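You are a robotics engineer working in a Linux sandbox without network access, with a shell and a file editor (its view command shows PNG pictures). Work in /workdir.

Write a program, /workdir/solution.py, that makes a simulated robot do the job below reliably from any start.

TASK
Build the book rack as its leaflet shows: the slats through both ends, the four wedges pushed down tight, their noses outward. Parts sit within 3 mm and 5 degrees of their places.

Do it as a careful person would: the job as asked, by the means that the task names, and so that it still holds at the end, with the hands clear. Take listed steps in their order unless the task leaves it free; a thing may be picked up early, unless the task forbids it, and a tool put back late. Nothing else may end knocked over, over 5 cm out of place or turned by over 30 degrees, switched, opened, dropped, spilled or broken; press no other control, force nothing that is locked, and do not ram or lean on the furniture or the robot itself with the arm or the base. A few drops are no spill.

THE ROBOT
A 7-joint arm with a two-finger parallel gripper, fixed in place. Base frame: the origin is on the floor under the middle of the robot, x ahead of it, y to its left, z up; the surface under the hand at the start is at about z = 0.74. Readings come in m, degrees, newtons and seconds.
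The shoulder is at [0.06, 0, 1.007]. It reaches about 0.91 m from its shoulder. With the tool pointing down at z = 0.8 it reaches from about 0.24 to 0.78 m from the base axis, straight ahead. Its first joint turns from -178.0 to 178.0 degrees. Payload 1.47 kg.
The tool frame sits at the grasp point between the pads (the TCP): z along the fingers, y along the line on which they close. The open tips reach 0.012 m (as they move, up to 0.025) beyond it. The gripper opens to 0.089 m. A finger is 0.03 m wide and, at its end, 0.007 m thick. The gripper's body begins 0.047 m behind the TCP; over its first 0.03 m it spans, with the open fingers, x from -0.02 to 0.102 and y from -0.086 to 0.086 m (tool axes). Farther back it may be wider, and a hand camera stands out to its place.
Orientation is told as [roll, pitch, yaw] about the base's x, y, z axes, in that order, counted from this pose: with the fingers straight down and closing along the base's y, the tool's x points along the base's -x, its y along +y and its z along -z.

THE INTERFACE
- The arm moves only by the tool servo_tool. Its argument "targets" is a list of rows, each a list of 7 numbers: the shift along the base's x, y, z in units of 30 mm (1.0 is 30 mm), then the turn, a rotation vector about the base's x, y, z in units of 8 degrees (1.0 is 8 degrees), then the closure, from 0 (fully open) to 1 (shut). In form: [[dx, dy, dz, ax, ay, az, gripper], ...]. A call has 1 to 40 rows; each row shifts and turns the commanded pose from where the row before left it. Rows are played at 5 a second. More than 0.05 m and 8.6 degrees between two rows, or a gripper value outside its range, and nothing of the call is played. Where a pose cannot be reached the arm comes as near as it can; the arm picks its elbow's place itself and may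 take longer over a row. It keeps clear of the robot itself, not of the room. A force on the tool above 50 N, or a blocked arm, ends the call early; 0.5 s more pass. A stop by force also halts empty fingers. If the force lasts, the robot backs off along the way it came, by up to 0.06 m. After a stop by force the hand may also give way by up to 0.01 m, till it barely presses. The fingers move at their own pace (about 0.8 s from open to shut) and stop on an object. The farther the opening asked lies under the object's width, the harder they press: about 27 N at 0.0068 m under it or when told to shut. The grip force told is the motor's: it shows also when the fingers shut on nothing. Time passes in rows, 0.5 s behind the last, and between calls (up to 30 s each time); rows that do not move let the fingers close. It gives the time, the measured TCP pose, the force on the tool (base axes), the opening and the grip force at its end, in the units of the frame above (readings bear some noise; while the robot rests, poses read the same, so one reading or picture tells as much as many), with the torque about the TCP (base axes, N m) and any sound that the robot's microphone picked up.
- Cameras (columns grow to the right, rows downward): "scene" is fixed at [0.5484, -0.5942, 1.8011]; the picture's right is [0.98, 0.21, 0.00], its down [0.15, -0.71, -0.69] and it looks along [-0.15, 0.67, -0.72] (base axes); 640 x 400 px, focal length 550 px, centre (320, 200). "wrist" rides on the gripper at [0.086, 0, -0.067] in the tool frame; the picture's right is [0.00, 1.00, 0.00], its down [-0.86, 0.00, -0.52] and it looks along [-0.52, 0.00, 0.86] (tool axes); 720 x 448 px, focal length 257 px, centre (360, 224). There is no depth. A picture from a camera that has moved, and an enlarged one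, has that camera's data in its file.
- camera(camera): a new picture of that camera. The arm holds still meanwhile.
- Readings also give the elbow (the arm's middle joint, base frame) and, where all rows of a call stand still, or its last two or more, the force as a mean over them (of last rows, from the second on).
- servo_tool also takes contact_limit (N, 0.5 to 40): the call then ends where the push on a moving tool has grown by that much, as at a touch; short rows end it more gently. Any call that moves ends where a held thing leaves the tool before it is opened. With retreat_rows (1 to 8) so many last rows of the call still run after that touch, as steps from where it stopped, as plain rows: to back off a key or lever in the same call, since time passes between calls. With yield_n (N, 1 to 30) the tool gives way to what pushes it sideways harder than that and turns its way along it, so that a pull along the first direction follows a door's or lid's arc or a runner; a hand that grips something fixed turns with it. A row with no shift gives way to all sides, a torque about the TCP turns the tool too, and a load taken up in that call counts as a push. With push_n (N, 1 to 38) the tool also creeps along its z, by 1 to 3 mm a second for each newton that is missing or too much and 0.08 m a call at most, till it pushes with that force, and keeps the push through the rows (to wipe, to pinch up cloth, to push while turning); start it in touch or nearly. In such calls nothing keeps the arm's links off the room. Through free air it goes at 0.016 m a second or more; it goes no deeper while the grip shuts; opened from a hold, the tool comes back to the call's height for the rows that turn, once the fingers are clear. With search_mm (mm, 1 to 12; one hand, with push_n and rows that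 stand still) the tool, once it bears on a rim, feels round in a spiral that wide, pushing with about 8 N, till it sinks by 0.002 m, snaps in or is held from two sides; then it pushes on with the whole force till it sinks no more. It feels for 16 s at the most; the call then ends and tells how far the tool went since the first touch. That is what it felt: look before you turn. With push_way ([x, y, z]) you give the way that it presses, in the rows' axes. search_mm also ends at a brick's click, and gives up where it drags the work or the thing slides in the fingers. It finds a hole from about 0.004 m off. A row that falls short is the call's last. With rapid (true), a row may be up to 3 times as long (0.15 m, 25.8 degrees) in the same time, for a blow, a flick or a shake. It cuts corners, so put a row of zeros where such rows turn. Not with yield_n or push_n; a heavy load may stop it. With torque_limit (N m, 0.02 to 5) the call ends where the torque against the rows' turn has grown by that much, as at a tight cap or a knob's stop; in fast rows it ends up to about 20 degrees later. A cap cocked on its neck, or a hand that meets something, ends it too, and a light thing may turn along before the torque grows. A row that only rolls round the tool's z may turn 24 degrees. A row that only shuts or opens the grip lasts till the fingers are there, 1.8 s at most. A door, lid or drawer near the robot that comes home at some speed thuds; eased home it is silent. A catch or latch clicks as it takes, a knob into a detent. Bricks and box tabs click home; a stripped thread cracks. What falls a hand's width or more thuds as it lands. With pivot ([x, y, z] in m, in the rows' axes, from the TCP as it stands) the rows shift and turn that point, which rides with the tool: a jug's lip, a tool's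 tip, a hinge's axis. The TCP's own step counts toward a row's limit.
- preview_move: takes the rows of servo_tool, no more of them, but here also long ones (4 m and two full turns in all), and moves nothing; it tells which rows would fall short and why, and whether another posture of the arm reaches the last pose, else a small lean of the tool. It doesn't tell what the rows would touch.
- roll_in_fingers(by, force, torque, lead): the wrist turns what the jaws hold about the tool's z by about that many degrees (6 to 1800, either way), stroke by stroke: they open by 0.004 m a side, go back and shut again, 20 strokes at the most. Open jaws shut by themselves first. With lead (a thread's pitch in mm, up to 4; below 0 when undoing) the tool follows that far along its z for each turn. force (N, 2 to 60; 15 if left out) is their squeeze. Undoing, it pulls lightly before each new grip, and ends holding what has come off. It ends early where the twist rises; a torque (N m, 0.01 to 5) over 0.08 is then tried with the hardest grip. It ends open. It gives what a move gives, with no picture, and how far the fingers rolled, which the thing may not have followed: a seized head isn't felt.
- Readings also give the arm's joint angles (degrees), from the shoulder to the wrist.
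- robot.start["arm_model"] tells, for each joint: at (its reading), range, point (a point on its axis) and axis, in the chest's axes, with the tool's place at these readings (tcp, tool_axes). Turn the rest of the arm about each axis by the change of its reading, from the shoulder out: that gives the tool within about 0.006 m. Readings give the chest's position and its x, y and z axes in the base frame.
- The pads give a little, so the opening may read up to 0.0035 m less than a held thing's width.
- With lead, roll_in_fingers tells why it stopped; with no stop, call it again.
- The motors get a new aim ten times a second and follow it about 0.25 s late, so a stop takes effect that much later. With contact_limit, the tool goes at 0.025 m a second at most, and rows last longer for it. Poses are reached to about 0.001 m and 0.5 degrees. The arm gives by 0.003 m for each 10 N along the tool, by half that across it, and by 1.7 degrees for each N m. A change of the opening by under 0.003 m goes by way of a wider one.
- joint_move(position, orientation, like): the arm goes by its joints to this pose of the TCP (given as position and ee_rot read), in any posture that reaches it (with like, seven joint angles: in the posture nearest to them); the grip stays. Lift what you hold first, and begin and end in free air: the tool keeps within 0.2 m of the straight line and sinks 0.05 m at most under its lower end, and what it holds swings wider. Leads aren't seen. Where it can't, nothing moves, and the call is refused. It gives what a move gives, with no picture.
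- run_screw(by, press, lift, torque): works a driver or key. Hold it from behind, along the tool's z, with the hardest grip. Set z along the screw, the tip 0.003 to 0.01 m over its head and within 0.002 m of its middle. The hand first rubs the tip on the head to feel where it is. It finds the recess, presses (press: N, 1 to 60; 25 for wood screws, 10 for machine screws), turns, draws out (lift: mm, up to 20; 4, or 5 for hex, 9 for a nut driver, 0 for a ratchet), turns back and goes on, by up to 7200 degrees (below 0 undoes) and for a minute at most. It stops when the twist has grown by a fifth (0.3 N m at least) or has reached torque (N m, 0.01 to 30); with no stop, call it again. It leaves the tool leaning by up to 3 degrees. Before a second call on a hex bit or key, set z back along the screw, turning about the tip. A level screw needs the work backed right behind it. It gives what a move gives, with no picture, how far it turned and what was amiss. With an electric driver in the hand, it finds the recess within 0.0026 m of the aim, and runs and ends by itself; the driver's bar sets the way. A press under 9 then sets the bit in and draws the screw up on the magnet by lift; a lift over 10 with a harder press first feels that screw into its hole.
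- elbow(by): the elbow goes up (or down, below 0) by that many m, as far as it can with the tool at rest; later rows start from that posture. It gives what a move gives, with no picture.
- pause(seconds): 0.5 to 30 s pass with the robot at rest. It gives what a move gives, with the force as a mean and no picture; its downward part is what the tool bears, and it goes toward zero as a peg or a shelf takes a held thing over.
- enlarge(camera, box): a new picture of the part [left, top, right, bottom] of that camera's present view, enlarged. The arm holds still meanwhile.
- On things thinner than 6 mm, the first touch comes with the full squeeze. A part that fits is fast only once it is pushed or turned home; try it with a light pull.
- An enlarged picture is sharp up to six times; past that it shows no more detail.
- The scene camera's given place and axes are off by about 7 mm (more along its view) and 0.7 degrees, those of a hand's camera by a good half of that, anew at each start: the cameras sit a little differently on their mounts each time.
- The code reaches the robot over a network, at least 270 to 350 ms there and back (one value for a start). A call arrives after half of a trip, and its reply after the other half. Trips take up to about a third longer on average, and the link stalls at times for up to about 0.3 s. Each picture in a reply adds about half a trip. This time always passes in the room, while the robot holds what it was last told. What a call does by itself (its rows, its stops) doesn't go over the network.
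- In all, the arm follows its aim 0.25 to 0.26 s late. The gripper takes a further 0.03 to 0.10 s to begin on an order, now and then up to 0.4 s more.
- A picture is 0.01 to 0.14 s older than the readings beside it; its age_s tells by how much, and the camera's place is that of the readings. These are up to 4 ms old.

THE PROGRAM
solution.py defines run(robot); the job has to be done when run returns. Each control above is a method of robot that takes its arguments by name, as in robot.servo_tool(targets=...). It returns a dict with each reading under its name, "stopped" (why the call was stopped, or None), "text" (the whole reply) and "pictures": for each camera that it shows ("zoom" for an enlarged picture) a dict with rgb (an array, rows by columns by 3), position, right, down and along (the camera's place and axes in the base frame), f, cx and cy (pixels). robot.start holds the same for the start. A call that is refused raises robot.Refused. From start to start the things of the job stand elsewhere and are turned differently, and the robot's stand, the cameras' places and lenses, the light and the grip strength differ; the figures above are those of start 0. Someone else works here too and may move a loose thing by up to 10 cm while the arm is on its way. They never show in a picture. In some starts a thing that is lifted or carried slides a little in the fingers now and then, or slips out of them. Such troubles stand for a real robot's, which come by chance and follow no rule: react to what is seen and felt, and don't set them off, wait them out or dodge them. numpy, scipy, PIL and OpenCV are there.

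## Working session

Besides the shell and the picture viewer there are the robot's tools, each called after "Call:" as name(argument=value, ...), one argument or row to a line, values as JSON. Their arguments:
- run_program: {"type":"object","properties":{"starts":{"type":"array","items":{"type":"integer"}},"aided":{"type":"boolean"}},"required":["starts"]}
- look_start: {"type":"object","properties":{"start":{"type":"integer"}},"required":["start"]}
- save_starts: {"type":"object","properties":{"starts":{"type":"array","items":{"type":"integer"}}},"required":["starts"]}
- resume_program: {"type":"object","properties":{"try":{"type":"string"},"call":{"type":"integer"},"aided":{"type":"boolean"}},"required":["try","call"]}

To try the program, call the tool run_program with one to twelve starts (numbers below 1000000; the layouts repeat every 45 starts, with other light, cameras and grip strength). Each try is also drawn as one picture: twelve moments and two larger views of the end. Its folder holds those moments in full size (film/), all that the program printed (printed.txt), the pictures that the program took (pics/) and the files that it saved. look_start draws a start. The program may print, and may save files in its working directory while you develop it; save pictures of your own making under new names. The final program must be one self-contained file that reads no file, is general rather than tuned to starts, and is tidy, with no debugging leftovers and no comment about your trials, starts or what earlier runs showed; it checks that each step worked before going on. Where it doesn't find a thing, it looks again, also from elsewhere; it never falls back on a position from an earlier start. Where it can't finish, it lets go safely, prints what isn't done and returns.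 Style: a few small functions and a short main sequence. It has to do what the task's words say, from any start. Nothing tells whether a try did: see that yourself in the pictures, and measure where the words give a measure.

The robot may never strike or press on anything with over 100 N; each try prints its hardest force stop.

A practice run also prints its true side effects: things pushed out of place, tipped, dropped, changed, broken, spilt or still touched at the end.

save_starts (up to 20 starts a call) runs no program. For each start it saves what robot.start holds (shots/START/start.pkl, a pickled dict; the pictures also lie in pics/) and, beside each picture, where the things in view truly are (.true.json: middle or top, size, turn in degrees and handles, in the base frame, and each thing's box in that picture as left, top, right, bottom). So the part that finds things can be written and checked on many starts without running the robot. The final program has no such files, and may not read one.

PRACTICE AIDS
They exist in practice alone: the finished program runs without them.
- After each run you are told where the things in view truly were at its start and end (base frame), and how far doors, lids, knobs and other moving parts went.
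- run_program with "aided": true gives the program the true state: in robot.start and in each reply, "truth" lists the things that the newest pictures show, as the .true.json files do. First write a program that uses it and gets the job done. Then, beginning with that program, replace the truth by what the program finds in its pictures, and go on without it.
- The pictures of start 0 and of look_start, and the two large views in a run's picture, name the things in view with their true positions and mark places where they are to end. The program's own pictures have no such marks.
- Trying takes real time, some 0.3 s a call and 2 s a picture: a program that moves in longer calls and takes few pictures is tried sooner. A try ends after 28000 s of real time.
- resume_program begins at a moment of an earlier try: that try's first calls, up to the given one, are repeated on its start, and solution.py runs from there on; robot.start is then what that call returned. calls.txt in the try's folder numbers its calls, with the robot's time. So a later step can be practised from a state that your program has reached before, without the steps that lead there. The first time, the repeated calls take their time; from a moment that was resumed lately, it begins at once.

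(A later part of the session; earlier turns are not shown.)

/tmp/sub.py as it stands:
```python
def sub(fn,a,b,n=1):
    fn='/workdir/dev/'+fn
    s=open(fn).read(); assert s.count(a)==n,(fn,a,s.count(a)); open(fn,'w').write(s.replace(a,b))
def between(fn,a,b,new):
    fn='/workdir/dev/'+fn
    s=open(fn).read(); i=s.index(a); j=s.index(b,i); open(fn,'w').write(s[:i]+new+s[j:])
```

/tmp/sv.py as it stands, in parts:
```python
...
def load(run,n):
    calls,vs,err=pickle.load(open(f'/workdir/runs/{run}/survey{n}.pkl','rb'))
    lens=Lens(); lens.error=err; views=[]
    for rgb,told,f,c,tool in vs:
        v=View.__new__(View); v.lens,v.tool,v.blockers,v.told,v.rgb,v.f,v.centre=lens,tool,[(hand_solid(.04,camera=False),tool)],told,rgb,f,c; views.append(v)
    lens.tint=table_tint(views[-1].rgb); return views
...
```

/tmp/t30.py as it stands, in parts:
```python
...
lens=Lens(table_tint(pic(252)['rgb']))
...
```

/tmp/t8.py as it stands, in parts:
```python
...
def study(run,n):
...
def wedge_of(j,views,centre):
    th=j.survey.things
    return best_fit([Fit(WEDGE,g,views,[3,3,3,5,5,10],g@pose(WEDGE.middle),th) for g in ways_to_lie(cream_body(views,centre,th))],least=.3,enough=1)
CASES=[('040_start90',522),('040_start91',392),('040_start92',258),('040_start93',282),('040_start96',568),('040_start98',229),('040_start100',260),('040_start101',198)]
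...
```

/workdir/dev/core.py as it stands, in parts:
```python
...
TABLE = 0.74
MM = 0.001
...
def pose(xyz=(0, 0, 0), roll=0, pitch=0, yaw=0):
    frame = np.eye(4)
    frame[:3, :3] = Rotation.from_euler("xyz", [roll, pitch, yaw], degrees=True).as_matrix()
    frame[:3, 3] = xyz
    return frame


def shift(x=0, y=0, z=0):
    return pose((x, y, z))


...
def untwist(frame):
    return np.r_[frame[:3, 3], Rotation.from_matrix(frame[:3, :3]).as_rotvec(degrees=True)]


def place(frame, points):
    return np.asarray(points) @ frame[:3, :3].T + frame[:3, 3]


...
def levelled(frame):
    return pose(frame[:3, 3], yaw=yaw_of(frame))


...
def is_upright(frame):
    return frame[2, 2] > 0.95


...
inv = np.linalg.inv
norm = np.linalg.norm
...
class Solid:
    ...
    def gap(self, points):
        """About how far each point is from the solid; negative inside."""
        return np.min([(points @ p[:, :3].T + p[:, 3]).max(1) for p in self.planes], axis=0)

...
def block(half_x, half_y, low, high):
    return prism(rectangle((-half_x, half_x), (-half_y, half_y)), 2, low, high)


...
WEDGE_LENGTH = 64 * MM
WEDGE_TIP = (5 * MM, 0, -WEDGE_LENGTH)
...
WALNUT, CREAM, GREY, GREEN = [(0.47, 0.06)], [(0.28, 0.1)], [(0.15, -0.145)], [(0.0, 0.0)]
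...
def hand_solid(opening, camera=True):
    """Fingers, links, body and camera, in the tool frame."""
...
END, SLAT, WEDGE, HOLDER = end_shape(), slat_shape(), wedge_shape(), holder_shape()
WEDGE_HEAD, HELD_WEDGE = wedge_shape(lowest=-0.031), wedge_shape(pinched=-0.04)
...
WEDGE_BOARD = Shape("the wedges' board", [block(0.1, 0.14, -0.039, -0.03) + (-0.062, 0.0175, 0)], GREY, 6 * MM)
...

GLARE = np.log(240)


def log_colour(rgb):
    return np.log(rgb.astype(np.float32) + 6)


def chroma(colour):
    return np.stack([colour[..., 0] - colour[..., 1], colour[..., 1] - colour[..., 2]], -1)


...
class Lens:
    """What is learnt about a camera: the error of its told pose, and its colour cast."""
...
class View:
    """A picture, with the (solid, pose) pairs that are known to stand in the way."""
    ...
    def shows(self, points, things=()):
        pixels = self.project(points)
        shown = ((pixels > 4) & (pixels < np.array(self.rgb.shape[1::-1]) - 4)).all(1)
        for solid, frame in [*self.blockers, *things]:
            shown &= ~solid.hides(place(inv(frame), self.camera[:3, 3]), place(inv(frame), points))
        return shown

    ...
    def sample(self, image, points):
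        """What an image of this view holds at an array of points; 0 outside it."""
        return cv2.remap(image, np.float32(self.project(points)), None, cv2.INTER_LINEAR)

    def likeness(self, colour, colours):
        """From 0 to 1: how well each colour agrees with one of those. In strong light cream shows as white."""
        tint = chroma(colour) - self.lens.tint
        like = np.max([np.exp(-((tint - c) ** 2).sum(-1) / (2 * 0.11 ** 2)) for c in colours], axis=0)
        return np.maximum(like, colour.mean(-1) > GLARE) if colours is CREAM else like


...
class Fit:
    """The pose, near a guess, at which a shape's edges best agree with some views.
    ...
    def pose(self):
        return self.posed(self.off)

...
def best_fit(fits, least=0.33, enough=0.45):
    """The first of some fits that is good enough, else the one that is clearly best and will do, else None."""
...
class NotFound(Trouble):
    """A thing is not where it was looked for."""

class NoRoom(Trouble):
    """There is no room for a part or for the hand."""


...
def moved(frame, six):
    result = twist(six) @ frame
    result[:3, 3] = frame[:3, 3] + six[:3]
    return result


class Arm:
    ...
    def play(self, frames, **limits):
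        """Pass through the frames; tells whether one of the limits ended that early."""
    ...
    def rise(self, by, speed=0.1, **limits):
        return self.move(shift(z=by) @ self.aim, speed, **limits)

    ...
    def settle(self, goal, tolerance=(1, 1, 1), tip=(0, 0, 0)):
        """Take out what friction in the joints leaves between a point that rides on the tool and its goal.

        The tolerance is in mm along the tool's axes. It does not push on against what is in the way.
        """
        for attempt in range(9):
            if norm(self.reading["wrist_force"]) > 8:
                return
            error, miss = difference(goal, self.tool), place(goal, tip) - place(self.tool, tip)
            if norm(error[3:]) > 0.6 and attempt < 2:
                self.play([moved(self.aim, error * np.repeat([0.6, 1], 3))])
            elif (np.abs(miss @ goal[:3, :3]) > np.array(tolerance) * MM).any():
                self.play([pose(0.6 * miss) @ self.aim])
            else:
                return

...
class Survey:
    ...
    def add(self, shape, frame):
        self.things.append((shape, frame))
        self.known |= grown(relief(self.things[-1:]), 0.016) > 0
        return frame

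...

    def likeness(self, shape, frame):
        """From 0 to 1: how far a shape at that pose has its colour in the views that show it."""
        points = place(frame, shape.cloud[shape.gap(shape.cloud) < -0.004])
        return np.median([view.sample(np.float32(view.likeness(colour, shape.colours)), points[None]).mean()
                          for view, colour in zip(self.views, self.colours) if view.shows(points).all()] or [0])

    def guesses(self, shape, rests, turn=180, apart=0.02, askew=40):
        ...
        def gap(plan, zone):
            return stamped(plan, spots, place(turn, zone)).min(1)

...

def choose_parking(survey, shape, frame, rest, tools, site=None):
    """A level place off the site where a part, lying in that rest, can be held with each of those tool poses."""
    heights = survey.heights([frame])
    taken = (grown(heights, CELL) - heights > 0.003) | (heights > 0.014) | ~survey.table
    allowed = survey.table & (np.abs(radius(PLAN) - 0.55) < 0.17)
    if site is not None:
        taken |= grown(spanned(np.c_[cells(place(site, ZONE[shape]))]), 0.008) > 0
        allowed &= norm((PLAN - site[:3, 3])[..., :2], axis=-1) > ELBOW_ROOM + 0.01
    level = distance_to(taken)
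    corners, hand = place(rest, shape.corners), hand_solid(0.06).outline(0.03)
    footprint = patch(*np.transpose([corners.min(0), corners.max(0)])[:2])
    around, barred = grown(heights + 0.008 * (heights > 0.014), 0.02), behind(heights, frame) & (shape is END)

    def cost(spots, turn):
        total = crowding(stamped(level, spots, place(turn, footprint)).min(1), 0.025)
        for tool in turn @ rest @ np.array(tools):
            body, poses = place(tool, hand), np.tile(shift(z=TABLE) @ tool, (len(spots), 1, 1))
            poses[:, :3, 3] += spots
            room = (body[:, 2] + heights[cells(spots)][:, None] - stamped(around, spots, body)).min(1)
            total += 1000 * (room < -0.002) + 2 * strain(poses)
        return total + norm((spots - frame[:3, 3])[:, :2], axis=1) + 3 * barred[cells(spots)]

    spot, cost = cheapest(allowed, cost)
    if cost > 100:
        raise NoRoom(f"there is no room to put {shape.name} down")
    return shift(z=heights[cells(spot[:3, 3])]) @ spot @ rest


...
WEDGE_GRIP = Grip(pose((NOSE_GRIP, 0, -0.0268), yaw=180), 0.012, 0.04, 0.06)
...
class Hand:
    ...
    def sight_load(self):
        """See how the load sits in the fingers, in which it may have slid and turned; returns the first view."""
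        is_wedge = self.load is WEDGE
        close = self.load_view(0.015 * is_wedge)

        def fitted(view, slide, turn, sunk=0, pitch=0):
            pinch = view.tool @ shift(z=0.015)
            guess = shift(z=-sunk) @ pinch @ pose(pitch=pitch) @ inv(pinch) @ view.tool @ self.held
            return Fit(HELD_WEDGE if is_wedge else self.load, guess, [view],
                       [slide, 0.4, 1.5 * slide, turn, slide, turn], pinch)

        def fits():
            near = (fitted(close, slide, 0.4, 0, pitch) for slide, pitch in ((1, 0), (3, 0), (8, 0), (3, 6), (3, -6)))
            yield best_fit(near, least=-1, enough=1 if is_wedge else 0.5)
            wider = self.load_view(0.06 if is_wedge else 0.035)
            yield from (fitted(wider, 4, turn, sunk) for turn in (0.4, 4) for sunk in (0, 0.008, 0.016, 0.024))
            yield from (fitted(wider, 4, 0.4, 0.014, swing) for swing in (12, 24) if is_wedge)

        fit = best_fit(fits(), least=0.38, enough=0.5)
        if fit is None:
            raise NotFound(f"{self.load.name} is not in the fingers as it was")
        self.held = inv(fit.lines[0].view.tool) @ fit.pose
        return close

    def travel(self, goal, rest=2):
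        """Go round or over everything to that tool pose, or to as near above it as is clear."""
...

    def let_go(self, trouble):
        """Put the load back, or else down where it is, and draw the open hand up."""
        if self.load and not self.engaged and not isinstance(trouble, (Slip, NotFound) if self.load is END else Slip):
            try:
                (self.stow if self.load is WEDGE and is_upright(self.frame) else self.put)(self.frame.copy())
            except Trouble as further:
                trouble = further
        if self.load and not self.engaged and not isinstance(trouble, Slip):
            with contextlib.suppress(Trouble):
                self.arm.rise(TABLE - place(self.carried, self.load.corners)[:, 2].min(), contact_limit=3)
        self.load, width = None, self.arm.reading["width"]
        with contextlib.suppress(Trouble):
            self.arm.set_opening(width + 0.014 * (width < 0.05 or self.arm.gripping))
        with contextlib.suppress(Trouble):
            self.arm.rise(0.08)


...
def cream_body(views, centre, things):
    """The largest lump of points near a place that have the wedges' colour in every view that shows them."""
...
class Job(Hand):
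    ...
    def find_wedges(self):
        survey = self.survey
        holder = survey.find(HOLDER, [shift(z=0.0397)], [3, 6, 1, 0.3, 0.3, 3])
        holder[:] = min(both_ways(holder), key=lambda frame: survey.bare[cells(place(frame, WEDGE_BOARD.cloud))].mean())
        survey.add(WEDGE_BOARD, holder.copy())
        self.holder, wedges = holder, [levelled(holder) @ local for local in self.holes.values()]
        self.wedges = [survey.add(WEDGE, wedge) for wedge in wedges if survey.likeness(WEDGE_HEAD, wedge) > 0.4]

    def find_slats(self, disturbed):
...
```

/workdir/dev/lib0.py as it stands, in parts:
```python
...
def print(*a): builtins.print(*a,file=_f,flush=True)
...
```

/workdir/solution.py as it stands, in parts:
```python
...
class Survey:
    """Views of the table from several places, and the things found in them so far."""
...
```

```bash
cd /workdir/dev; cp core.py /tmp/core_069.py; cat sub.py; python3 - <<'E'
from sub import sub
sub('p2_vision.py','GLARE = np.log(240)\n','PALING, GLARE = np.log([180, 240])      # between these levels of light, cream fades to white\n')
sub('p2_vision.py','''        """From 0 to 1: how well each colour agrees with one of those. In strong light cream shows as white."""
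        tint = chroma(colour) - self.lens.tint
        like = np.max([np.exp(-((tint - c) ** 2).sum(-1) / (2 * 0.11 ** 2)) for c in colours], axis=0)
        return np.maximum(like, colour.mean(-1) > GLARE) if colours is CREAM else like
''','''        """From 0 to 1: how well each colour agrees with one of those."""
        tint, glaring = chroma(colour) - self.lens.tint, False
        if colours is CREAM:
            faded = np.interp(colour.mean(-1), (PALING, GLARE), (0, 1))
            colours, glaring = [CREAM, CREAM + faded[..., None] * np.subtract(GREY, CREAM)], faded == 1
        like = np.max([np.exp(-((tint - c) ** 2).sum(-1) / (2 * 0.11 ** 2)) for c in colours], axis=0)
        return np.maximum(like, glaring)
''')
sub('p4_survey.py','''    def likeness(self, shape, frame):
        """From 0 to 1: how far a shape at that pose has its colour in the views that show it."""
        points = place(frame, shape.cloud[shape.gap(shape.cloud) < -0.004])
        return np.median([view.sample(np.float32(view.likeness(colour, shape.colours)), points[None]).mean()
                          for view, colour in zip(self.views, self.colours) if view.shows(points).all()] or [0])
''','''    def is_empty(self, hole):
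        """Whether the mouth of a hole in the holder, at that pose, is seen to be too yellow for a wedge."""
        points = place(hole, block(0.003, 0.003, MM, 0.003))
        yellow = [(chroma(view.sample(colour, points[None])) - view.lens.tint)[..., 1].mean()
                  for view, colour in zip(self.views, self.colours) if view.shows(points, self.things).all()]
        return np.median(yellow or [0]) > 0.32
''')
sub('p7_job.py','''        self.holder, wedges = holder, [levelled(holder) @ local for local in self.holes.values()]
        self.wedges = [survey.add(WEDGE, wedge) for wedge in wedges if survey.likeness(WEDGE_HEAD, wedge) > 0.4]
''','''        taken = [local for y, local in self.holes.items() if not survey.is_empty(holder @ shift(y=y))]
        self.holder, self.wedges = holder, [survey.add(WEDGE, levelled(holder) @ local) for local in taken]
''')
E
python3 build.py; cat > /tmp/t39.py <<'E'
import sys; sys.path.insert(0,'/tmp')
from t33 import *
d=pickle.load(open('/tmp/holders.pkl','rb')); F=[];E=[];N=[]
for (run,n,full),(holder,ends,holes) in sorted(d.items()):
    views=load(run,n)
    cols=[log_colour(cv2.GaussianBlur(v.rgb,(3,3),0)) for v in views]
    th=[(END,e) for e in ends]+[(HOLDER,holder),(WEDGE_BOARD,holder)]
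    for y in holes:
        points=place(holder@shift(y=y),block(.003,.003,MM,.003))
        yl=[(chroma(v.sample(c,points[None]))-v.lens.tint)[...,1].mean() for v,c in zip(views,cols) if v.shows(points,th).all()]
        (F if full else E).append((round(float(np.median(yl or [0])),2),len(yl),run,n)); N.append(len(yl))
print(sorted(F)[-6:]); print(sorted(E)[:6]); print(np.bincount(N))
E
cd /tmp; python3 t39.py; cat t32.py
```

```text
def sub(fn,a,b,n=1):
    fn='/workdir/dev/'+fn
    s=open(fn).read(); assert s.count(a)==n,(fn,a,s.count(a)); open(fn,'w').write(s.replace(a,b))
def between(fn,a,b,new):
    fn='/workdir/dev/'+fn
    s=open(fn).read(); i=s.index(a); j=s.index(b,i); open(fn,'w').write(s[:i]+new+s[j:])
[(0.21, 3, '065_start120', 36), (0.21, 3, '066_start163', 38), (0.21, 3, '069_start497', 38), (0.21, 4, '065_start113', 38), (0.22, 3, '057_start227', 36), (0.23, 3, '065_start113', 38)]
[(0.41, 3, '057_start226', 495), (0.42, 3, '057_start226', 495), (0.42, 3, '066_start166', 400), (0.42, 3, '066_start208', 476), (0.43, 3, '057_start230', 394), (0.43, 4, '065_start119', 413)]
[  0   0   0 228 232   3   1]
import sys; sys.path.insert(0,'/tmp')
from t30 import *
import viz
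def hv(run,n):
    jpg,told,f,c,tool,err,tint,guess=pickle.load(open(f'/workdir/runs/{run}/held{n:03d}.pkl','rb'))
    L=Lens(tint); L.error=err; v=View.__new__(View)
    v.lens,v.tool,v.blockers,v.told,v.rgb,v.f,v.centre=L,tool,[(hand_solid(.012,camera=False),tool)],told,cv2.imdecode(jpg,1),f,c
    return v
if __name__=='__main__':
  ims=[]; lens.error=np.eye(4)
  for name,v in [('225a',hv('057_start225',125)),('225b',hv('057_start225',137)),('183a',hv('063_start183',109)),('183b',hv('063_start183',127)),('185',hv('056_start185',50)),('451a',view(270)),('451b',view(273))]:
    out=[]
    for sunk,pitch in itertools.product((0,.008,.016,.024),(0,10,20,30,40,50,60)):
        pinch=v.tool@shift(z=.015); g=pinch@pose(pitch=pitch)@inv(pinch)@shift(z=-sunk)@v.tool@held
        f=Fit(HELD_WEDGE,g,[v],[4,.4,6,.4,4,.4],pinch); out.append((f.score,sunk,pitch,f))
    out.sort(key=lambda o:-o[0]); print(name,*['%.2f(%d,%d)%s'%(s,a*1e3,p,np.round(untwist(inv(v.tool@held)@f.pose)[[0,2,4]]*[1e3,1e3,1]).astype(int).tolist()) for s,a,p,f in out[:4]])
    ims.append(cv2.resize(viz.overlay(out[0][3],0,label=name),(400,249)))
  ims.append(ims[0]*0); cv2.imwrite('/tmp/m.png',np.vstack([np.hstack(ims[:4]),np.hstack(ims[4:])]))
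```

```bash
cd /tmp; cat > t40.py <<'E'
import sys; sys.path.insert(0,'/tmp')
from t33 import *
import core
new=View.likeness
def old(self,colour,colours):
    tint=chroma(colour)-self.lens.tint
    like=np.max([np.exp(-((tint-c)**2).sum(-1)/(2*.11**2)) for c in colours],axis=0)
    return np.maximum(like,colour.mean(-1)>np.log(240)) if colours is CREAM else like
def hv(f):
    jpg,told,f,c,tool,err,tint,guess=pickle.load(open(f,'rb'))
    L=Lens(tint); L.error=err; v=View.__new__(View)
    v.lens,v.tool,v.blockers,v.told,v.rgb,v.f,v.centre=L,tool,[(hand_solid(.012,camera=False),tool)],told,cv2.imdecode(jpg,1),f,c
    return v,guess
R=[]
for run in sorted(glob.glob('/workdir/runs/06[3-9]*')):
    for f in sorted(glob.glob(run+'/held*.pkl'))[::10]:
        v,g=hv(f); o=[]
        for fn in (old,new):
            View.likeness=fn; o.append(Fit(HELD_WEDGE,g,[v],[3,.4,4.5,.4,3,.4],v.tool@shift(z=.015)))
        R.append((o[0].score,o[1].score,1e3*norm(place(o[0].pose-o[1].pose,WEDGE_TIP)),f[14:]))
a=np.array([r[:3] for r in R]); print(len(a),'score diff',np.percentile(a[:,1]-a[:,0],[0,5,50,95,100]).round(3),'tip diff',np.percentile(a[:,2],[50,90,99,100]).round(2))
for r in sorted(R,key=lambda r:-r[2])[:6]: print(np.round(r[:3],2),r[3])
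for run,n in CASES:
    j,views,c=study(run,n); o=[]
    for fn in (old,new):
        View.likeness=fn; f=wedge_of(j,views,c); o.append((len(cream_body(views,c,j.survey.things)),round(f.score,2) if f else None))
    print(run,o)
E
time python3 t40.py
```

```text
181 score diff [-0.002 -0.     0.     0.001  0.008] tip diff [0.   0.   0.07 1.06]
[0.56 0.57 1.06] 069_start512/held067.pkl
[0.67 0.66 0.13] 069_start496/held095.pkl
[0.62 0.62 0.05] 069_start496/held064.pkl
[0.37 0.36 0.03] 069_start512/held054.pkl
[0.82 0.82 0.03] 069_start496/held108.pkl
[0.39 0.39 0.03] 069_start496/held185.pkl
040_start90 [(1603, np.float64(0.68)), (1603, np.float64(0.69))]
040_start91 [(1131, np.float64(0.67)), (1131, np.float64(0.67))]
040_start92 [(1449, np.float64(0.75)), (1449, np.float64(0.75))]
040_start93 [(1153, np.float64(0.68)), (1153, np.float64(0.68))]
040_start96 [(872, np.float64(0.65)), (872, np.float64(0.65))]
040_start98 [(1172, np.float64(0.75)), (1172, np.float64(0.75))]
040_start100 [(1372, np.float64(0.62)), (1372, np.float64(0.62))]
040_start101 [(1380, np.float64(0.75)), (1380, np.float64(0.75))]
real	2m4.775s
user	3m43.277s
sys	0m0.817s
```

```bash
cd /tmp; cat > t41.py <<'E'
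import sys; sys.path.insert(0,'/workdir/dev')
from core import *
import glob,pickle,re
nominal=inv(WEDGE_GRIP.tool())
rows=[]
for run in sorted(glob.glob('/workdir/runs/05[5-9]*')+glob.glob('/workdir/runs/06[0-9]*')):
    try: L=open(run+'/log.txt').read().split('\n')
    except: continue
    group=[]; plain=False
    for i,l in enumerate(L):
        if '> pick a wedge' in l: plain=None
        if 'held: width' in l and plain is None:
            x=np.array(re.findall(r'-?\d+\.?\d*',l.split('[')[1]),float); plain=norm(x[:3]*1e-3-nominal[:3,3])<.002
        m=re.match(r'\s+fit (\d+) a wedge ([\d.]+) off .* pose \[(.*)\]',l)
        fn=m and run+'/held%03d.pkl'%int(m[1])
        if m and glob.glob(fn): group.append((float(m[2]),fn,np.array(m[3].split(),float)))
        elif group:
            s,fn,p=max(group,key=lambda g:g[0]); tool=pickle.load(open(fn,'rb'))[4]
            d=untwist(inv(tool@nominal)@pose(p[:3]*1e-3,*p[3:]))*[1e3,1e3,1e3,1,1,1]
            tip=1e3*(place(inv(tool@nominal)@pose(p[:3]*1e-3,*p[3:]),WEDGE_TIP)-WEDGE_TIP)
            nxt=next((k.strip()[:60] for k in L[i:] if 'PRINT' in k or '> press' in k),'')
            if plain: rows.append((run[14:],fn[-7:-4],len(group),s,d,tip,nxt))
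            group=[]
print(len(rows))
for r in rows:
    if norm(r[5])>3.5 or r[3]<.45: print(r[0],r[1],r[2],r[3],'x z pitch',r[4][[0,2,4]].round(1),'tip',r[5][[0,2]].round(1),'|',r[6])
E
python3 t41.py
```

```text
543
056_start185 043 11 0.44 x z pitch [-0.5  0.7 -0.1] tip [-0.4  0.7] | > press [357.1 485.4 833.4 0.2 0.3 148.4] [358.8 487.6 825.8
056_start185 092 2 0.7 x z pitch [ 2.6 -4.2  2.3] tip [ 0.1 -4.4] | PRINT the fourth wedge: the wedge does not go into its hole
056_start185 095 1 0.65 x z pitch [ 2.9 -4.1  2.3] tip [ 0.4 -4.2] | PRINT the fourth wedge: the wedge does not go into its hole
056_start185 097 1 0.68 x z pitch [ 2.7 -3.9  1.3] tip [ 1.2 -4. ] | PRINT the fourth wedge: the wedge does not go into its hole
056_start185 099 1 0.68 x z pitch [ 2.5 -3.8  1.5] tip [ 0.8 -4. ] | PRINT the fourth wedge: the wedge does not go into its hole
056_start185 103 3 0.54 x z pitch [-4.2 -8.4 -1.3] tip [-2.8 -8.2] | > press [532.6 372.4 833. 0. 0.5 -35.7] [530.7 370.8 825.9 -
057_start225 098 5 0.74 x z pitch [-2.1 -6.  -5.8] tip [ 4.4 -5.1] | > press [339.2 401.7 833.1 0.3 -0.3 97.9] [339.9 401.1 825.8
057_start225 102 5 0.77 x z pitch [-1.7 -5.5 -5.7] tip [ 4.6 -4.7] | > press [339.2 401.7 833.1 0.3 -0.3 97.9] [339.9 401.1 825.8
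057_start225 123 13 0.32 x z pitch [  1.8 -12.5  -0.3] tip [  2.2 -12.4] | PRINT the fourth wedge: a wedge is not in the fingers as it 
057_start225 137 13 0.31 x z pitch [  1.2 -18.3   0.1] tip [  1.1 -18.2] | > press [402.3 409.7 832.1 0.2 0.2 98.2] [404.4 409.4 826.1 
057_start226 178 5 0.68 x z pitch [-0.7 -6.7 -2.4] tip [ 2.1 -6.4] | > press [367.3 579.1 832.1 -0.1 -0.1 129.2] [368.1 579.3 825
057_start226 184 5 0.75 x z pitch [-0.1 -6.1 -2.4] tip [ 2.5 -5.8] | > press [367.3 579.1 832.1 -0.1 -0.1 129.2] [368.1 579.3 825
057_start228 105 5 0.8 x z pitch [-1.6 -5.7 -3.1] tip [ 1.9 -5.4] | > press [489.9 453.8 832. -0.2 0.3 90.1] [490.3 452.7 825.6 
057_start228 111 5 0.83 x z pitch [-1.3 -5.5 -3.2] tip [ 2.3 -5.1] | > press [489.9 453.8 832. -0.2 0.3 90.1] [490.3 452.7 825.6 
057_start229 087 5 0.76 x z pitch [ -3.3 -17.1  -5.9] tip [  3.3 -16.2] | > press [321.1 510.4 833. 0.5 0.3 140.7] [321. 509.1 826.4 0
057_start229 092 5 0.76 x z pitch [ -3.5 -17.3  -6.1] tip [  3.3 -16.4] | > press [321.1 510.4 833. 0.5 0.3 140.7] [321. 509.1 826.4 0
057_start230 104 5 0.74 x z pitch [-1.2 -9.5 -2. ] tip [ 1.  -9.3] | > press [537. 376.6 830.8 0.2 -0. -32.2] [536. 377.6 825.9 0
057_start230 112 5 0.81 x z pitch [-1.4 -9.7 -2.2] tip [ 1.  -9.4] | > press [537. 376.6 830.8 0.2 -0. -32.2] [536. 377.6 825.9 0
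057_start235 121 5 0.75 x z pitch [ 0.4 -3.4 -1.6] tip [ 2.1 -3.3] | > press [499.5 421.3 831.2 0.2 -0.2 9.8] [498. 421.2 825.6 -
057_start235 127 5 0.77 x z pitch [ 0.1 -3.5 -1.6] tip [ 1.9 -3.4] | > press [499.5 421.3 831.2 0.2 -0.2 9.8] [498. 421.2 825.6 -
060_start25 045 5 0.77 x z pitch [-1.2 -3.9 -1.7] tip [ 0.6 -3.7] | > press [145.3 461.7 830.8 -0.1 -0.1 137.4] [145.5 462.3 825
060_start25 051 5 0.81 x z pitch [-1.4 -4.  -1.7] tip [ 0.6 -3.8] | > press [145.3 461.7 830.8 -0.1 -0.1 137.4] [145.5 462.3 825
063_start114 045 5 0.73 x z pitch [-1.8 -6.4 -2.8] tip [ 1.3 -6. ] | > press [278.1 432.9 833.2 0.2 -0. 141.5] [280.2 434.6 825.6
063_start114 053 5 0.75 x z pitch [-2.  -6.3 -3. ] tip [ 1.4 -6. ] | > press [278.1 432.9 833.2 0.2 -0. 141.5] [280.2 434.6 825.6
063_start183 058 5 0.8 x z pitch [-1.4 -4.4 -4. ] tip [ 3.1 -3.9] | > press [493.3 270.2 832.7 0. 0.2 -90.4] [493.2 271.3 825.7 
063_start183 064 5 0.8 x z pitch [-1.3 -4.3 -4.1] tip [ 3.3 -3.8] | > press [493.3 270.2 832.7 0. 0.2 -90.4] [493.2 271.3 825.7 
063_start183 109 13 0.39 x z pitch [-0.9 -0.3 -1.6] tip [ 0.8 -0.1] | PRINT the third wedge: a slat is not where it was
063_start183 127 13 0.45 x z pitch [  2.5 -30.5  -2.5] tip [  5.2 -30. ] | PRINT the third wedge: the wedge sticks in the holder
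063_start69 050 5 0.82 x z pitch [-0.4 -4.5 -1.6] tip [ 1.4 -4.3] | > press [513.2 296.4 832.8 0.1 0.2 -75.2] [511.8 297. 825.6 
063_start69 062 5 0.8 x z pitch [-2.1 -4.4 -1.6] tip [-0.3 -4.2] | > press [448.2 280.5 833.8 0.4 0.1 -74.9] [448.5 280.2 825.4
063_start69 068 5 0.82 x z pitch [-2.  -4.3 -1.5] tip [-0.2 -4.1] | > press [448.2 280.5 833.8 0.4 0.1 -74.9] [448.5 280.2 825.4
063_start72 090 5 0.82 x z pitch [-0.8 -7.8 -3. ] tip [ 2.5 -7.4] | > press [213.1 481.8 832.2 -0. 0.2 127.7] [214.9 482.1 826. 
063_start72 099 5 0.83 x z pitch [-0.5 -7.5 -2.9] tip [ 2.7 -7.2] | > press [213.1 481.8 832.2 -0. 0.2 127.7] [214.9 482.1 826. 
063_start74 078 5 0.77 x z pitch [-0.6 -5.1 -1.7] tip [ 1.3 -4.9] | > press [ 380.8 236.3 832.4 -0.1 -0. -118.4] [ 381.1 236.4 8
063_start74 097 5 0.72 x z pitch [ 0.1 -8.1 -2.5] tip [ 2.9 -7.8] | > press [471.4 406.4 832.4 -0.1 0.3 62.1] [471.4 405.2 825.5
063_start74 103 5 0.76 x z pitch [ 0.3 -8.1 -2.4] tip [ 3.  -7.8] | > press [471.4 406.4 832.4 -0.1 0.3 62.1] [471.4 405.2 825.5
063_start74 122 5 0.76 x z pitch [-1.1 -6.5 -5.7] tip [ 5.2 -5.7] | > press [530. 374.4 832.1 -0.1 -0. 61.7] [529.2 374.1 825.7 
063_start74 128 5 0.78 x z pitch [-0.9 -6.8 -5.8] tip [ 5.6 -5.9] | > press [530. 374.4 832.1 -0.1 -0. 61.7] [529.2 374.1 825.7 
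065_start112 062 5 0.76 x z pitch [-1.4 -3.7 -1. ] tip [-0.2 -3.6] | > press [ 249.3 376.8 832.3 -0.4 -0.3 -168.5] [ 249.7 377.2 
065_start119 114 5 0.76 x z pitch [-0.8 -1.5 -4.8] tip [ 4.5 -0.8] | > press [504.6 421.1 832.6 0. 0. 77.2] [503.9 420.2 826.4 -0
065_start119 120 5 0.75 x z pitch [-0.6 -1.3 -4.8] tip [ 4.7 -0.7] | > press [504.6 421.1 832.6 0. 0. 77.2] [503.9 420.2 826.4 -0
065_start120 106 5 0.74 x z pitch [-2.  -4.9 -1.8] tip [ 0.  -4.7] | > press [431.1 432.8 833.1 -0.1 -0. 71.2] [432.7 431.4 825.8
065_start120 112 5 0.78 x z pitch [-1.6 -4.6 -1.8] tip [ 0.4 -4.4] | > press [431.1 432.8 833.1 -0.1 -0. 71.2] [432.7 431.4 825.8
065_start73 069 5 0.73 x z pitch [-1.4 -5.  -1.9] tip [ 0.7 -4.8] | > press [ 149.9 393.3 832.6 -0.2 0. -146.4] [ 150.3 393.5 82
065_start73 075 5 0.78 x z pitch [-1.1 -4.7 -1.8] tip [ 1.  -4.5] | > press [ 149.9 393.3 832.6 -0.2 0. -146.4] [ 150.3 393.5 82
065_start73 094 5 0.8 x z pitch [-1.9 -3.8 -2.3] tip [ 0.6 -3.5] | > press [310.1 501.9 832. 0.1 -0.2 33.3] [310.1 501. 825.8 -
065_start73 100 5 0.82 x z pitch [-1.8 -3.7 -2.2] tip [ 0.7 -3.5] | > press [310.1 501.9 832. 0.1 -0.2 33.3] [310.1 501. 825.8 -
066_start163 065 5 0.84 x z pitch [-1.3 -3.7 -1.3] tip [ 0.2 -3.6] | > press [317.6 430.9 831.6 0.3 0. 162.1] [317.8 432.4 825.5 
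066_start164 143 5 0.71 x z pitch [ 0.7  0.4 -3.6] tip [4.8 0.8] | > press [489.7 415.7 831.6 -0.1 -0. 79.6] [490.9 415. 825.3 
066_start164 151 5 0.71 x z pitch [ 1.1  0.9 -3.7] tip [5.3 1.3] | > press [489.7 415.7 831.6 -0.1 -0. 79.6] [490.9 415. 825.3 
066_start204 044 5 0.8 x z pitch [-2.2 -6.2 -2.5] tip [ 0.6 -5.9] | > press [278.9 430.2 833.1 0.2 0.2 141.8] [279.8 430.8 826.3
066_start204 050 5 0.82 x z pitch [-2.2 -6.1 -2.5] tip [ 0.6 -5.8] | > press [278.9 430.2 833.1 0.2 0.2 141.8] [279.8 430.8 826.3
066_start207 077 5 0.8 x z pitch [-0.6 -4.1 -0.8] tip [ 0.3 -4.1] | > press [336.7 331.6 831.7 -0.3 0.3 -50.8] [337.4 332.9 825.
066_start207 082 5 0.8 x z pitch [-0.4 -4.  -0.8] tip [ 0.4 -3.9] | > press [336.7 331.6 831.7 -0.3 0.3 -50.8] [337.4 332.9 825.
069_start496 044 5 0.63 x z pitch [  7.7 -13.8  -6.4] tip [ 14.9 -12.8] | PRINT the first wedge: a move was refused: row 1 steps farth
069_start496 051 5 0.75 x z pitch [  1.9 -18.5 -19.7] tip [ 23.1 -13. ] | PRINT the first wedge: a move was refused: row 1 steps farth
069_start496 090 5 0.71 x z pitch [  3.9 -16.9  -3.7] tip [  8.  -16.4] | > press [446.2 393. 832.1 -0. -0. -45.3] [446.7 394.7 825. -
069_start496 097 5 0.72 x z pitch [ -0.9 -20.6 -11.1] tip [ 11.4 -18.5] | > press [446.2 393. 832.1 -0. -0. -45.3] [446.7 394.7 825. -
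069_start496 102 5 0.78 x z pitch [ -2.  -25.1 -14.7] tip [ 14.1 -21.7] | > press [446.2 393. 832.1 -0. -0. -45.3] [446.7 394.7 825. -
069_start496 108 5 0.83 x z pitch [ -2.  -25.1 -14.6] tip [ 14.  -21.7] | > press [446.2 393. 832.1 -0. -0. -45.3] [446.7 394.7 825. -
069_start496 128 5 0.54 x z pitch [  3.  -11.7   0.4] tip [  2.6 -11.7] | > press [313.6 527.4 832.6 0.3 -0.1 134.8] [314.2 528.2 825.
069_start496 136 5 0.67 x z pitch [  3.5 -22.7  -5.3] tip [  9.3 -22. ] | > press [313.6 527.4 832.6 0.3 -0.1 134.8] [314.2 528.2 825.
069_start496 139 5 0.7 x z pitch [  3.4 -21.8  -5.6] tip [  9.6 -21. ] | > press [313.6 527.4 832.6 0.3 -0.1 134.8] [314.2 528.2 825.
069_start496 148 5 0.73 x z pitch [ -0.3 -24.7  -7.6] tip [  8.2 -23.4] | > press [313.6 527.4 832.6 0.3 -0.1 134.8] [314.2 528.2 825.
069_start496 171 15 0.74 x z pitch [ -1.2 -22.5 -29.1] tip [ 29.3 -12. ] | > press [367.7 569.8 832.1 -0. 0.2 134.8] [366.7 568.9 825.4
069_start496 177 5 0.76 x z pitch [ -4.5 -25.  -33.1] tip [ 29.6 -11.9] | > press [367.7 569.8 832.1 -0. 0.2 134.8] [366.7 568.9 825.4
069_start496 189 15 0.49 x z pitch [ -2.1 -23.1 -35. ] tip [33.6 -8.6] | > press [367.7 569.8 832.1 -0. 0.2 134.8] [366.7 568.9 825.4
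069_start496 198 5 0.76 x z pitch [ -4.5 -25.  -33.4] tip [ 29.9 -11.6] | > press [367.7 569.8 832.1 -0. 0.2 134.8] [366.7 568.9 825.4
069_start497 044 5 0.62 x z pitch [  7.9 -13.2  -4.9] tip [ 13.4 -12.6] | PRINT the first wedge: the wedge does not go into its hole
069_start497 050 5 0.62 x z pitch [  8.6 -12.7  -7.6] tip [ 17.  -11.5] | PRINT the first wedge: the wedge does not go into its hole
069_start497 056 5 0.6 x z pitch [ 10.5 -18.2  -9.4] tip [ 20.8 -16.5] | PRINT the first wedge: the wedge does not go into its hole
069_start497 066 5 0.67 x z pitch [  6.4 -19.1 -13.5] tip [ 21.1 -16.2] | PRINT the first wedge: the wedge does not go into its hole
069_start497 069 5 0.62 x z pitch [  6.1 -19.2 -13.6] tip [ 21.  -16.2] | PRINT the first wedge: the wedge does not go into its hole
069_start497 079 5 0.65 x z pitch [  5.2 -18.9 -15. ] tip [ 21.6 -15.4] | PRINT the first wedge: the wedge does not go into its hole
069_start497 085 5 0.6 x z pitch [  7.9 -20.  -10.7] tip [ 19.8 -17.9] | > press [ 313. 256.9 833.2 0.1 0.3 -153.8] [ 314.3 257.8 825
069_start497 114 5 0.72 x z pitch [  2.9 -16.5  -2.5] tip [  5.7 -16.3] | PRINT the second wedge: a move was refused: row 1 steps fart
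069_start497 121 5 0.78 x z pitch [ -3.4 -21.  -11.8] tip [  9.5 -18.7] | PRINT the second wedge: a move was refused: row 1 steps fart
069_start497 129 5 0.79 x z pitch [ -3.1 -20.9 -11.7] tip [  9.7 -18.5] | > press [ 285.9 314.4 831.4 -0.2 0.1 -154.3] [ 285. 317.3 82
069_start497 162 5 0.77 x z pitch [  0.5 -20.   -0.3] tip [  0.8 -20. ] | > press [456.9 402.5 831.3 0. -0. 26.6] [457. 398.8 825.7 0.
069_start497 167 5 0.86 x z pitch [  0.4 -20.1  -1.1] tip [  1.6 -20. ] | > press [456.9 402.5 831.3 0. -0. 26.6] [457. 398.8 825.7 0.
069_start497 180 5 0.66 x z pitch [12.   0.3 -2.3] tip [14.5  0.6] | > press [485.6 341.1 833.6 -0.3 1.1 26.9] [485.7 341.1 825.6
069_start497 187 5 0.62 x z pitch [18.1 -7.  -3.3] tip [21.8 -6.6] | > press [485.6 341.1 833.6 -0.3 1.1 26.9] [485.7 341.1 825.6
069_start506 045 5 0.73 x z pitch [  8.8 -14.8  -4.7] tip [ 14.  -14.2] | PRINT the first wedge: a move was refused: row 1 steps farth
069_start506 052 5 0.74 x z pitch [  4.3 -18.4 -17.8] tip [ 23.6 -13.9] | PRINT the first wedge: a move was refused: row 1 steps farth
069_start506 059 5 0.71 x z pitch [  2.6 -19.8 -19.1] tip [ 23.3 -14.6] | PRINT the first wedge: a wedge is not to be seen
069_start506 082 15 0.44 x z pitch [ -1.9 -12.5   3.1] tip [ -5.4 -12.7] | PRINT the first wedge: a move was refused: row 1 steps farth
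069_start506 090 5 0.53 x z pitch [  3.2 -25.   15.8] tip [-14.4 -23.9] | PRINT the first wedge: a move was refused: row 1 steps farth
069_start506 102 9 0.54 x z pitch [  1.3 -55.4  17.6] tip [-18.2 -53.9] | PRINT the first wedge: the hand cannot get at a wedge
069_start512 057 5 0.57 x z pitch [ 1.8 -7.  -8.6] tip [11.3 -5.5] | > press [ 252.9 398.3 846.2 0.2 -0.2 -171. ] [ 254.2 396. 82
069_start512 063 5 0.64 x z pitch [  9.8 -16.4 -12.8] tip [ 23.8 -13.7] | > press [ 252.9 398.3 846.2 0.2 -0.2 -171. ] [ 254.2 396. 82
069_start512 068 5 0.57 x z pitch [ 12.5 -17.9 -14.7] tip [ 28.6 -14.5] | > press [ 252.9 398.3 846.2 0.2 -0.2 -171. ] [ 254.2 396. 82
069_start512 078 5 0.66 x z pitch [ 17.8 -25.3 -11.4] tip [ 30.4 -23. ] | > press [ 252.9 398.3 846.2 0.2 -0.2 -171. ] [ 254.2 396. 82
```

```bash
cd /tmp; python3 - <<'E'
s=open('/tmp/t41.py').read()
s=s.replace("plain=norm(x[:3]*1e-3-nominal[:3,3])<.002","plain=norm(x[:3]*1e-3-NOM[:3,3])>.002; nominal=pose(x[:3]*1e-3,*x[3:])").replace("nominal=inv(WEDGE_GRIP.tool())","NOM=nominal=inv(WEDGE_GRIP.tool())").replace("norm(r[5])>3.5 or r[3]<.45","True").replace("'|',r[6]","'|',r[6][:40]")
exec(s)
E
```

```text
24
056_start185 109 1 0.64 x z pitch [-0.4  0.4  0.5] tip [-0.9  0.4] | > press [532.6 372.4 833. 0. 0.5 -35.7] 
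057_start225 145 5 0.75 x z pitch [ 0.7 -0.7 -0.4] tip [ 1.2 -0.6] | > press [402.3 409.7 832.1 0.2 0.2 98.2]
057_start226 152 5 0.76 x z pitch [-0.9  1.8  0.1] tip [-1.   1.8] | > press [316.8 538.7 831.7 0.2 -0.3 129.
060_start24 098 5 0.69 x z pitch [-0.3  0.6  0.4] tip [-0.7  0.6] | > press [475.3 376.1 832.8 -0.2 0.3 -35.
060_start25 093 5 0.82 x z pitch [ 0.2  0.5 -0.2] tip [0.5 0.6] | > press [331.3 382.2 831.5 0.1 -0.2 -42.
063_start114 088 5 0.73 x z pitch [-0.1 -2.3 -0.2] tip [ 0.2 -2.3] | > press [470.5 368.4 831.9 -0. -0.1 -37.
063_start114 113 5 0.7 x z pitch [ 0.2 -2.2 -0.4] tip [ 0.6 -2.1] | > press [432. 315.5 831.4 0.2 -0.1 -36.8
063_start183 051 5 0.7 x z pitch [ 0.5 -0.4 -0.2] tip [ 0.7 -0.4] | > press [493.3 270.2 832.7 0. 0.2 -90.4]
063_start183 134 5 0.7 x z pitch [ 1.8 -1.6 -0.6] tip [ 2.5 -1.6] | PRINT the third wedge: the wedge sticks 
063_start183 165 5 0.57 x z pitch [-0.6 -4.8 -1.8] tip [ 1.4 -4.7] | > press [495.4 462.4 832.3 0.1 0. 89.1] 
063_start185 107 5 0.61 x z pitch [-0.5 -1.7  0.1] tip [-0.5 -1.7] | > press [533.7 373.4 831.9 0.1 0.4 -32.6
063_start190 117 5 0.61 x z pitch [ 1.  -0.7 -0.8] tip [ 2.  -0.7] | > press [504.2 422.4 830.8 0.4 -0.1 9.5]
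063_start69 089 5 0.81 x z pitch [-0.  -6.7 -0.2] tip [ 0.3 -6.7] | > press [399.5 466.1 832.1 -0.3 -0.1 104
063_start69 120 5 0.83 x z pitch [3.2 1.1 4. ] tip [-1.2  0.9] | > press [464.4 482.4 832.1 0.1 -0.1 105.
063_start74 115 5 0.58 x z pitch [0.5 0.2 0.3] tip [0.2 0.2] | > press [530. 374.4 832.1 -0.1 -0. 61.7]
065_start118 095 5 0.61 x z pitch [ 0.   0.2 -0.1] tip [0.1 0.4] | > press [ 149.9 393.1 832.7 0.2 0.9 -146
065_start119 108 5 0.62 x z pitch [ 8.5 12.9  4.2] tip [ 3.9 12.8] | > press [504.6 421.1 832.6 0. 0. 77.2] [
066_start163 087 5 0.84 x z pitch [0.4 0.5 0.1] tip [0.3 0.5] | PRINT the second wedge: it slipped out o
066_start163 102 5 0.77 x z pitch [-0.1 -1.4  0. ] tip [-0.2 -1.2] | > press [336.7 492.8 831.5 -0.1 -0.2 162
066_start164 138 5 0.65 x z pitch [4.8 8.7 2.5] tip [2.  8.6] | > press [489.7 415.7 831.6 -0.1 -0. 79.6
066_start204 095 5 0.79 x z pitch [-0.1 -1.  -0. ] tip [-0.1 -1. ] | > press [470.5 364.1 830.7 0.1 -0.1 -38.
066_start204 140 5 0.7 x z pitch [ 0.3 -0.7 -0.2] tip [ 0.6 -0.5] | > press [430.9 312.9 832.8 0.1 0.3 -38.4
069_start496 068 5 0.69 x z pitch [-0.1 -0.4  0.1] tip [-0.2 -0.3] | > press [496.8 440.4 831.3 0.2 0.1 -43. 
069_start497 207 5 0.69 x z pitch [ 0.4 -0.1 -0.5] tip [ 1. -0.] | > press [490. 346. 831.2 0.1 0. 26.5] [4
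```

```bash
cd /workdir/dev; python3 - <<'E'
from sub import sub,between
sub('p3_arm.py','''class NoRoom(Trouble):''','''class Slid(NotFound):
    """The load has slid far in the fingers."""


class NoRoom(Trouble):''')
sub('p3_arm.py','''                self.play([moved(self.aim, error * np.repeat([0.6, 1], 3))])
''','''                self.play([moved(self.aim, np.r_[0.6 * error[:3], error[3:].clip(-4, 4)])])
''')
sub('p5_plan.py','''def choose_parking(survey, shape, frame, rest, tools, site=None):''','''def choose_parking(survey, shape, frame, rest, tools, site=None, margin=0.025):''')
sub('p5_plan.py','''place(turn, footprint)).min(1), 0.025)''','''place(turn, footprint)).min(1), margin)''')
sub('p6_hand.py','''        fit = best_fit(fits(), least=0.38, enough=0.5)
        if fit is None:
            raise NotFound(f"{self.load.name} is not in the fingers as it was")
        self.held = inv(fit.lines[0].view.tool) @ fit.pose
        return close
''','''        fit = best_fit(fits(), least=0.4 if is_wedge else 0.38, enough=0.5)
        if fit is None:
            raise Slid(f"{self.load.name} is not in the fingers as it was")
        self.held = inv(fit.lines[0].view.tool) @ fit.pose
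        slide = norm(place(self.held - inv(WEDGE_GRIP.tool()), WEDGE.corners), axis=1).max()
        if self.grip is WEDGE_GRIP and slide > 0.012:
            raise Slid("the wedge has slid too far in the fingers")
        return close
''')
between('p6_hand.py','    def let_go(self, trouble):','        self.load, width = None','''    def put_back(self):
        (self.stow if self.load is WEDGE and is_upright(self.frame) else self.put)(self.frame.copy())

    def seek_room(self):
        """Bring the wedge over an open place, where it can be got at however it falls over."""
        spot = choose_parking(self.survey, WEDGE, self.carried, shift(z=WEDGE_LENGTH), [inv(self.held)], margin=0.14)
        self.travel(spot @ inv(self.held))

    def ground(self):
        self.arm.rise(TABLE - place(self.carried, self.load.corners)[:, 2].min(), contact_limit=3)

    def let_go(self, trouble):
        """Put the load back, or else down, and draw the open hand up."""
        unsure = isinstance(trouble, {END: NotFound, WEDGE: Slid}.get(self.load, ()))
        for remedy in [self.put_back] * (not unsure) + [self.seek_room] * (self.load is WEDGE) + [self.ground]:
            if self.load and not self.engaged and not isinstance(trouble, Slip):
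                try:
                    remedy()
                except Trouble as further:
                    trouble = further
''')
E
python3 build.py; python3 /tmp/unused.py core.py; awk 'length>120' core.py; cat stub_swing.py
```

```text
unused: []
199 [(33, 'guesses'), (28, 'choose_site'), (26, 'sight_load'), (26, 'route'), (26, 'choose_parking'), (24, 'free'), (23, 'pick'), (22, 'fit_slat'), (22, '__init__'), (21, 'push_slat'), (20, 'look_around'), (20, 'fit_second_end')]
import sys; sys.path.insert(0,'/workdir/dev')
import hooks
from core import *
def run(robot):
    poor=[(.012,25),(.016,12),(.020,0),(.010,33)]; done=set(); _rf=Hand.reach_for
    def reach_for(j,shape,frame,grip,local):
        n=j.count(WEDGE)
        if grip is WEDGE_GRIP and n not in done:
            sunk,swing=poor[n]; p=shift(z=.015); bad=inv(shift(z=sunk)@p@pose(pitch=swing)@inv(p)@inv(local))
            if strain(frame@bad)<100: done.add(n); local=bad; hooks.log('   POOR GRIP',sunk,swing)
        return _rf(j,shape,frame,grip,local)
    Hand.reach_for=reach_for; hooks.go(robot)
```

```bash
cd /workdir; cp dev/stub_swing.py solution.py
cp /tmp/core_066.py dev/core_066.py
```

```text
(no output)
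```

Call:
run_program(
  starts=[496,497,506,512],
)

```text
start 496: the program ran to its end; ended at 1767 s after 813 calls; force stops 0; side effects: none; picture: runs/070_start496/film.png
truly, at the start (base frame, m): rack end middle [0.177, 0.428, 0.802], turned -74.0 degrees; rack end middle [0.4, 0.445, 0.802], turned -39.0 degrees; slat middle [0.064, 0.661, 0.767], turned 48.0 degrees; slat middle [0.127, 0.604, 0.767], turned 48.0 degrees; wedge middle [0.508, 0.146, 0.782], turned -56.0 degrees; wedge middle [0.553, 0.177, 0.782], turned -56.0 degrees; wedge middle [0.599, 0.207, 0.782], turned -56.0 degrees; wedge middle [0.645, 0.238, 0.782], turned -56.0 degrees; slat board middle [0.096, 0.633, 0.75], turned -42.0 degrees
truly, at the end (base frame, m): rack end middle [0.367, 0.54, 0.802], turned 133.0 degrees; rack end middle [0.488, 0.409, 0.802], turned -47.0 degrees; slat middle [0.403, 0.452, 0.785], turned 133.0 degrees; slat middle [0.452, 0.497, 0.785], turned 133.0 degrees; wedge middle [0.527, 0.416, 0.793], turned -47.0 degrees; wedge middle [0.479, 0.371, 0.793], turned -47.0 degrees; wedge middle [0.328, 0.532, 0.793], turned 133.0 degrees; wedge middle [0.377, 0.578, 0.793], turned 133.0 degrees; book rack leaflet middle [0.513, 0.739, 0.873], turned -32.0 degrees; wedge board middle [0.549, 0.253, 0.759], turned -57.0 degrees
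the first wedge: the wedge has slid too far in the fingers
the first wedge: it slipped out of the fingers
the second wedge: the wedge has slid too far in the fingers
the third wedge: the wedge has slid too far in the fingers
the fourth wedge: the wedge has slid too far in the fingers
The rack is built.

start 497: the program ran to its end; ended at 1676 s after 764 calls; force stops 0; side effects: none; picture: runs/070_start497/film.png
truly, at the start (base frame, m): rack end middle [0.329, 0.512, 0.802], turned -45.0 degrees; rack end middle [0.434, 0.382, 0.802], turned 39.0 degrees; slat middle [0.055, 0.638, 0.767], turned 45.0 degrees; slat middle [0.15, 0.487, 0.746], turned 49.0 degrees; wedge middle [0.521, 0.027, 0.782], turned -40.0 degrees; wedge middle [0.557, 0.069, 0.782], turned -40.0 degrees; wedge middle [0.592, 0.111, 0.782], turned -40.0 degrees; wedge middle [0.628, 0.153, 0.782], turned -40.0 degrees
truly, at the end (base frame, m): rack end middle [0.438, 0.357, 0.802], turned 28.0 degrees; rack end middle [0.28, 0.275, 0.802], turned 28.0 degrees; slat middle [0.343, 0.345, 0.785], turned 28.0 degrees; slat middle [0.374, 0.287, 0.785], turned 28.0 degrees; wedge middle [0.277, 0.236, 0.793], turned -152.0 degrees; wedge middle [0.246, 0.294, 0.793], turned -152.0 degrees; wedge middle [0.441, 0.397, 0.793], turned 28.0 degrees; wedge middle [0.472, 0.338, 0.794], turned 28.0 degrees; wedge board middle [0.535, 0.147, 0.759], turned -40.0 degrees
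the first wedge: the wedge has slid too far in the fingers
the second wedge: the wedge has slid too far in the fingers
the third wedge: the wedge has slid too far in the fingers
the fourth wedge: the wedge has slid too far in the fingers
The rack is built.

start 506: the program ran to its end; ended at 1786 s after 806 calls; force stops 0; side effects: none; picture: runs/070_start506/film.png
truly, at the start (base frame, m): rack end middle [0.357, 0.375, 0.802], turned -159.0 degrees; rack end middle [0.435, 0.126, 0.811], turned 24.0 degrees; slat middle [0.068, 0.64, 0.767], turned 51.0 degrees; slat middle [0.134, 0.587, 0.767], turned 51.0 degrees; wedge middle [0.524, 0.064, 0.782], turned -47.0 degrees; wedge middle [0.564, 0.102, 0.782], turned -47.0 degrees; wedge middle [0.605, 0.139, 0.782], turned -47.0 degrees; wedge middle [0.645, 0.177, 0.782], turned -47.0 degrees; wedge board middle [0.551, 0.182, 0.759], turned -47.0 degrees
truly, at the end (base frame, m): rack end middle [0.445, 0.355, 0.802], turned 166.0 degrees; rack end middle [0.273, 0.398, 0.802], turned 166.0 degrees; slat middle [0.351, 0.345, 0.785], turned -14.0 degrees; slat middle [0.367, 0.408, 0.785], turned 166.0 degrees; wedge middle [0.474, 0.381, 0.793], turned -14.0 degrees; wedge middle [0.457, 0.317, 0.793], turned -14.0 degrees; wedge middle [0.244, 0.372, 0.793], turned 166.0 degrees; wedge middle [0.26, 0.435, 0.793], turned 166.0 degrees; book rack leaflet middle [0.508, 0.638, 0.873], turned -41.0 degrees; wedge board middle [0.548, 0.18, 0.759], turned -47.0 degrees; slat board middle [0.101, 0.614, 0.75], turned -39.0 degrees
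the first slat: it slipped out of the fingers
the second slat: it slipped out of the fingers
the first wedge: the wedge has slid too far in the fingers
the second wedge: the wedge has slid too far in the fingers
the third wedge: the wedge has slid too far in the fingers
the fourth wedge: the wedge has slid too far in the fingers
The rack is built.

start 512: the program ran to its end; ended at 2173 s after 963 calls; force stops 0; side effects: none; picture: runs/070_start512/film.png
truly, at the start (base frame, m): rack end middle [0.377, 0.424, 0.802], turned 123.0 degrees; rack end middle [0.404, 0.219, 0.811], turned -133.0 degrees; slat middle [0.066, 0.594, 0.767], turned 71.0 degrees; slat middle [0.146, 0.567, 0.767], turned 71.0 degrees; wedge middle [0.443, 0.095, 0.782], turned -51.0 degrees; wedge middle [0.486, 0.13, 0.782], turned -51.0 degrees; wedge middle [0.528, 0.164, 0.782], turned -51.0 degrees; wedge middle [0.571, 0.199, 0.782], turned -51.0 degrees; wedge board middle [0.478, 0.211, 0.759], turned -51.0 degrees
truly, at the end (base frame, m): rack end middle [0.259, 0.426, 0.802], turned -172.0 degrees; rack end middle [0.435, 0.449, 0.802], turned -172.0 degrees; slat middle [0.342, 0.47, 0.785], turned 8.0 degrees; slat middle [0.351, 0.405, 0.785], turned 8.0 degrees; wedge middle [0.242, 0.39, 0.793], turned -172.0 degrees; wedge middle [0.233, 0.455, 0.793], turned -172.0 degrees; wedge middle [0.452, 0.485, 0.793], turned 8.0 degrees; wedge middle [0.46, 0.419, 0.793], turned 8.0 degrees; slat board middle [0.106, 0.58, 0.75], turned -19.0 degrees; book rack leaflet middle [0.448, 0.768, 0.873], turned -51.0 degrees; wedge board middle [0.477, 0.211, 0.759], turned -52.0 degrees
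the first wedge: the wedge has slid too far in the fingers
the second wedge: the wedge has slid too far in the fingers
the second wedge: it slipped out of the fingers
the second end: an end is not where it was
the third wedge: the wedge has slid too far in the fingers
the fourth wedge: the wedge has slid too far in the fingers
the fourth wedge: it slipped out of the fingers
The rack is built.
```

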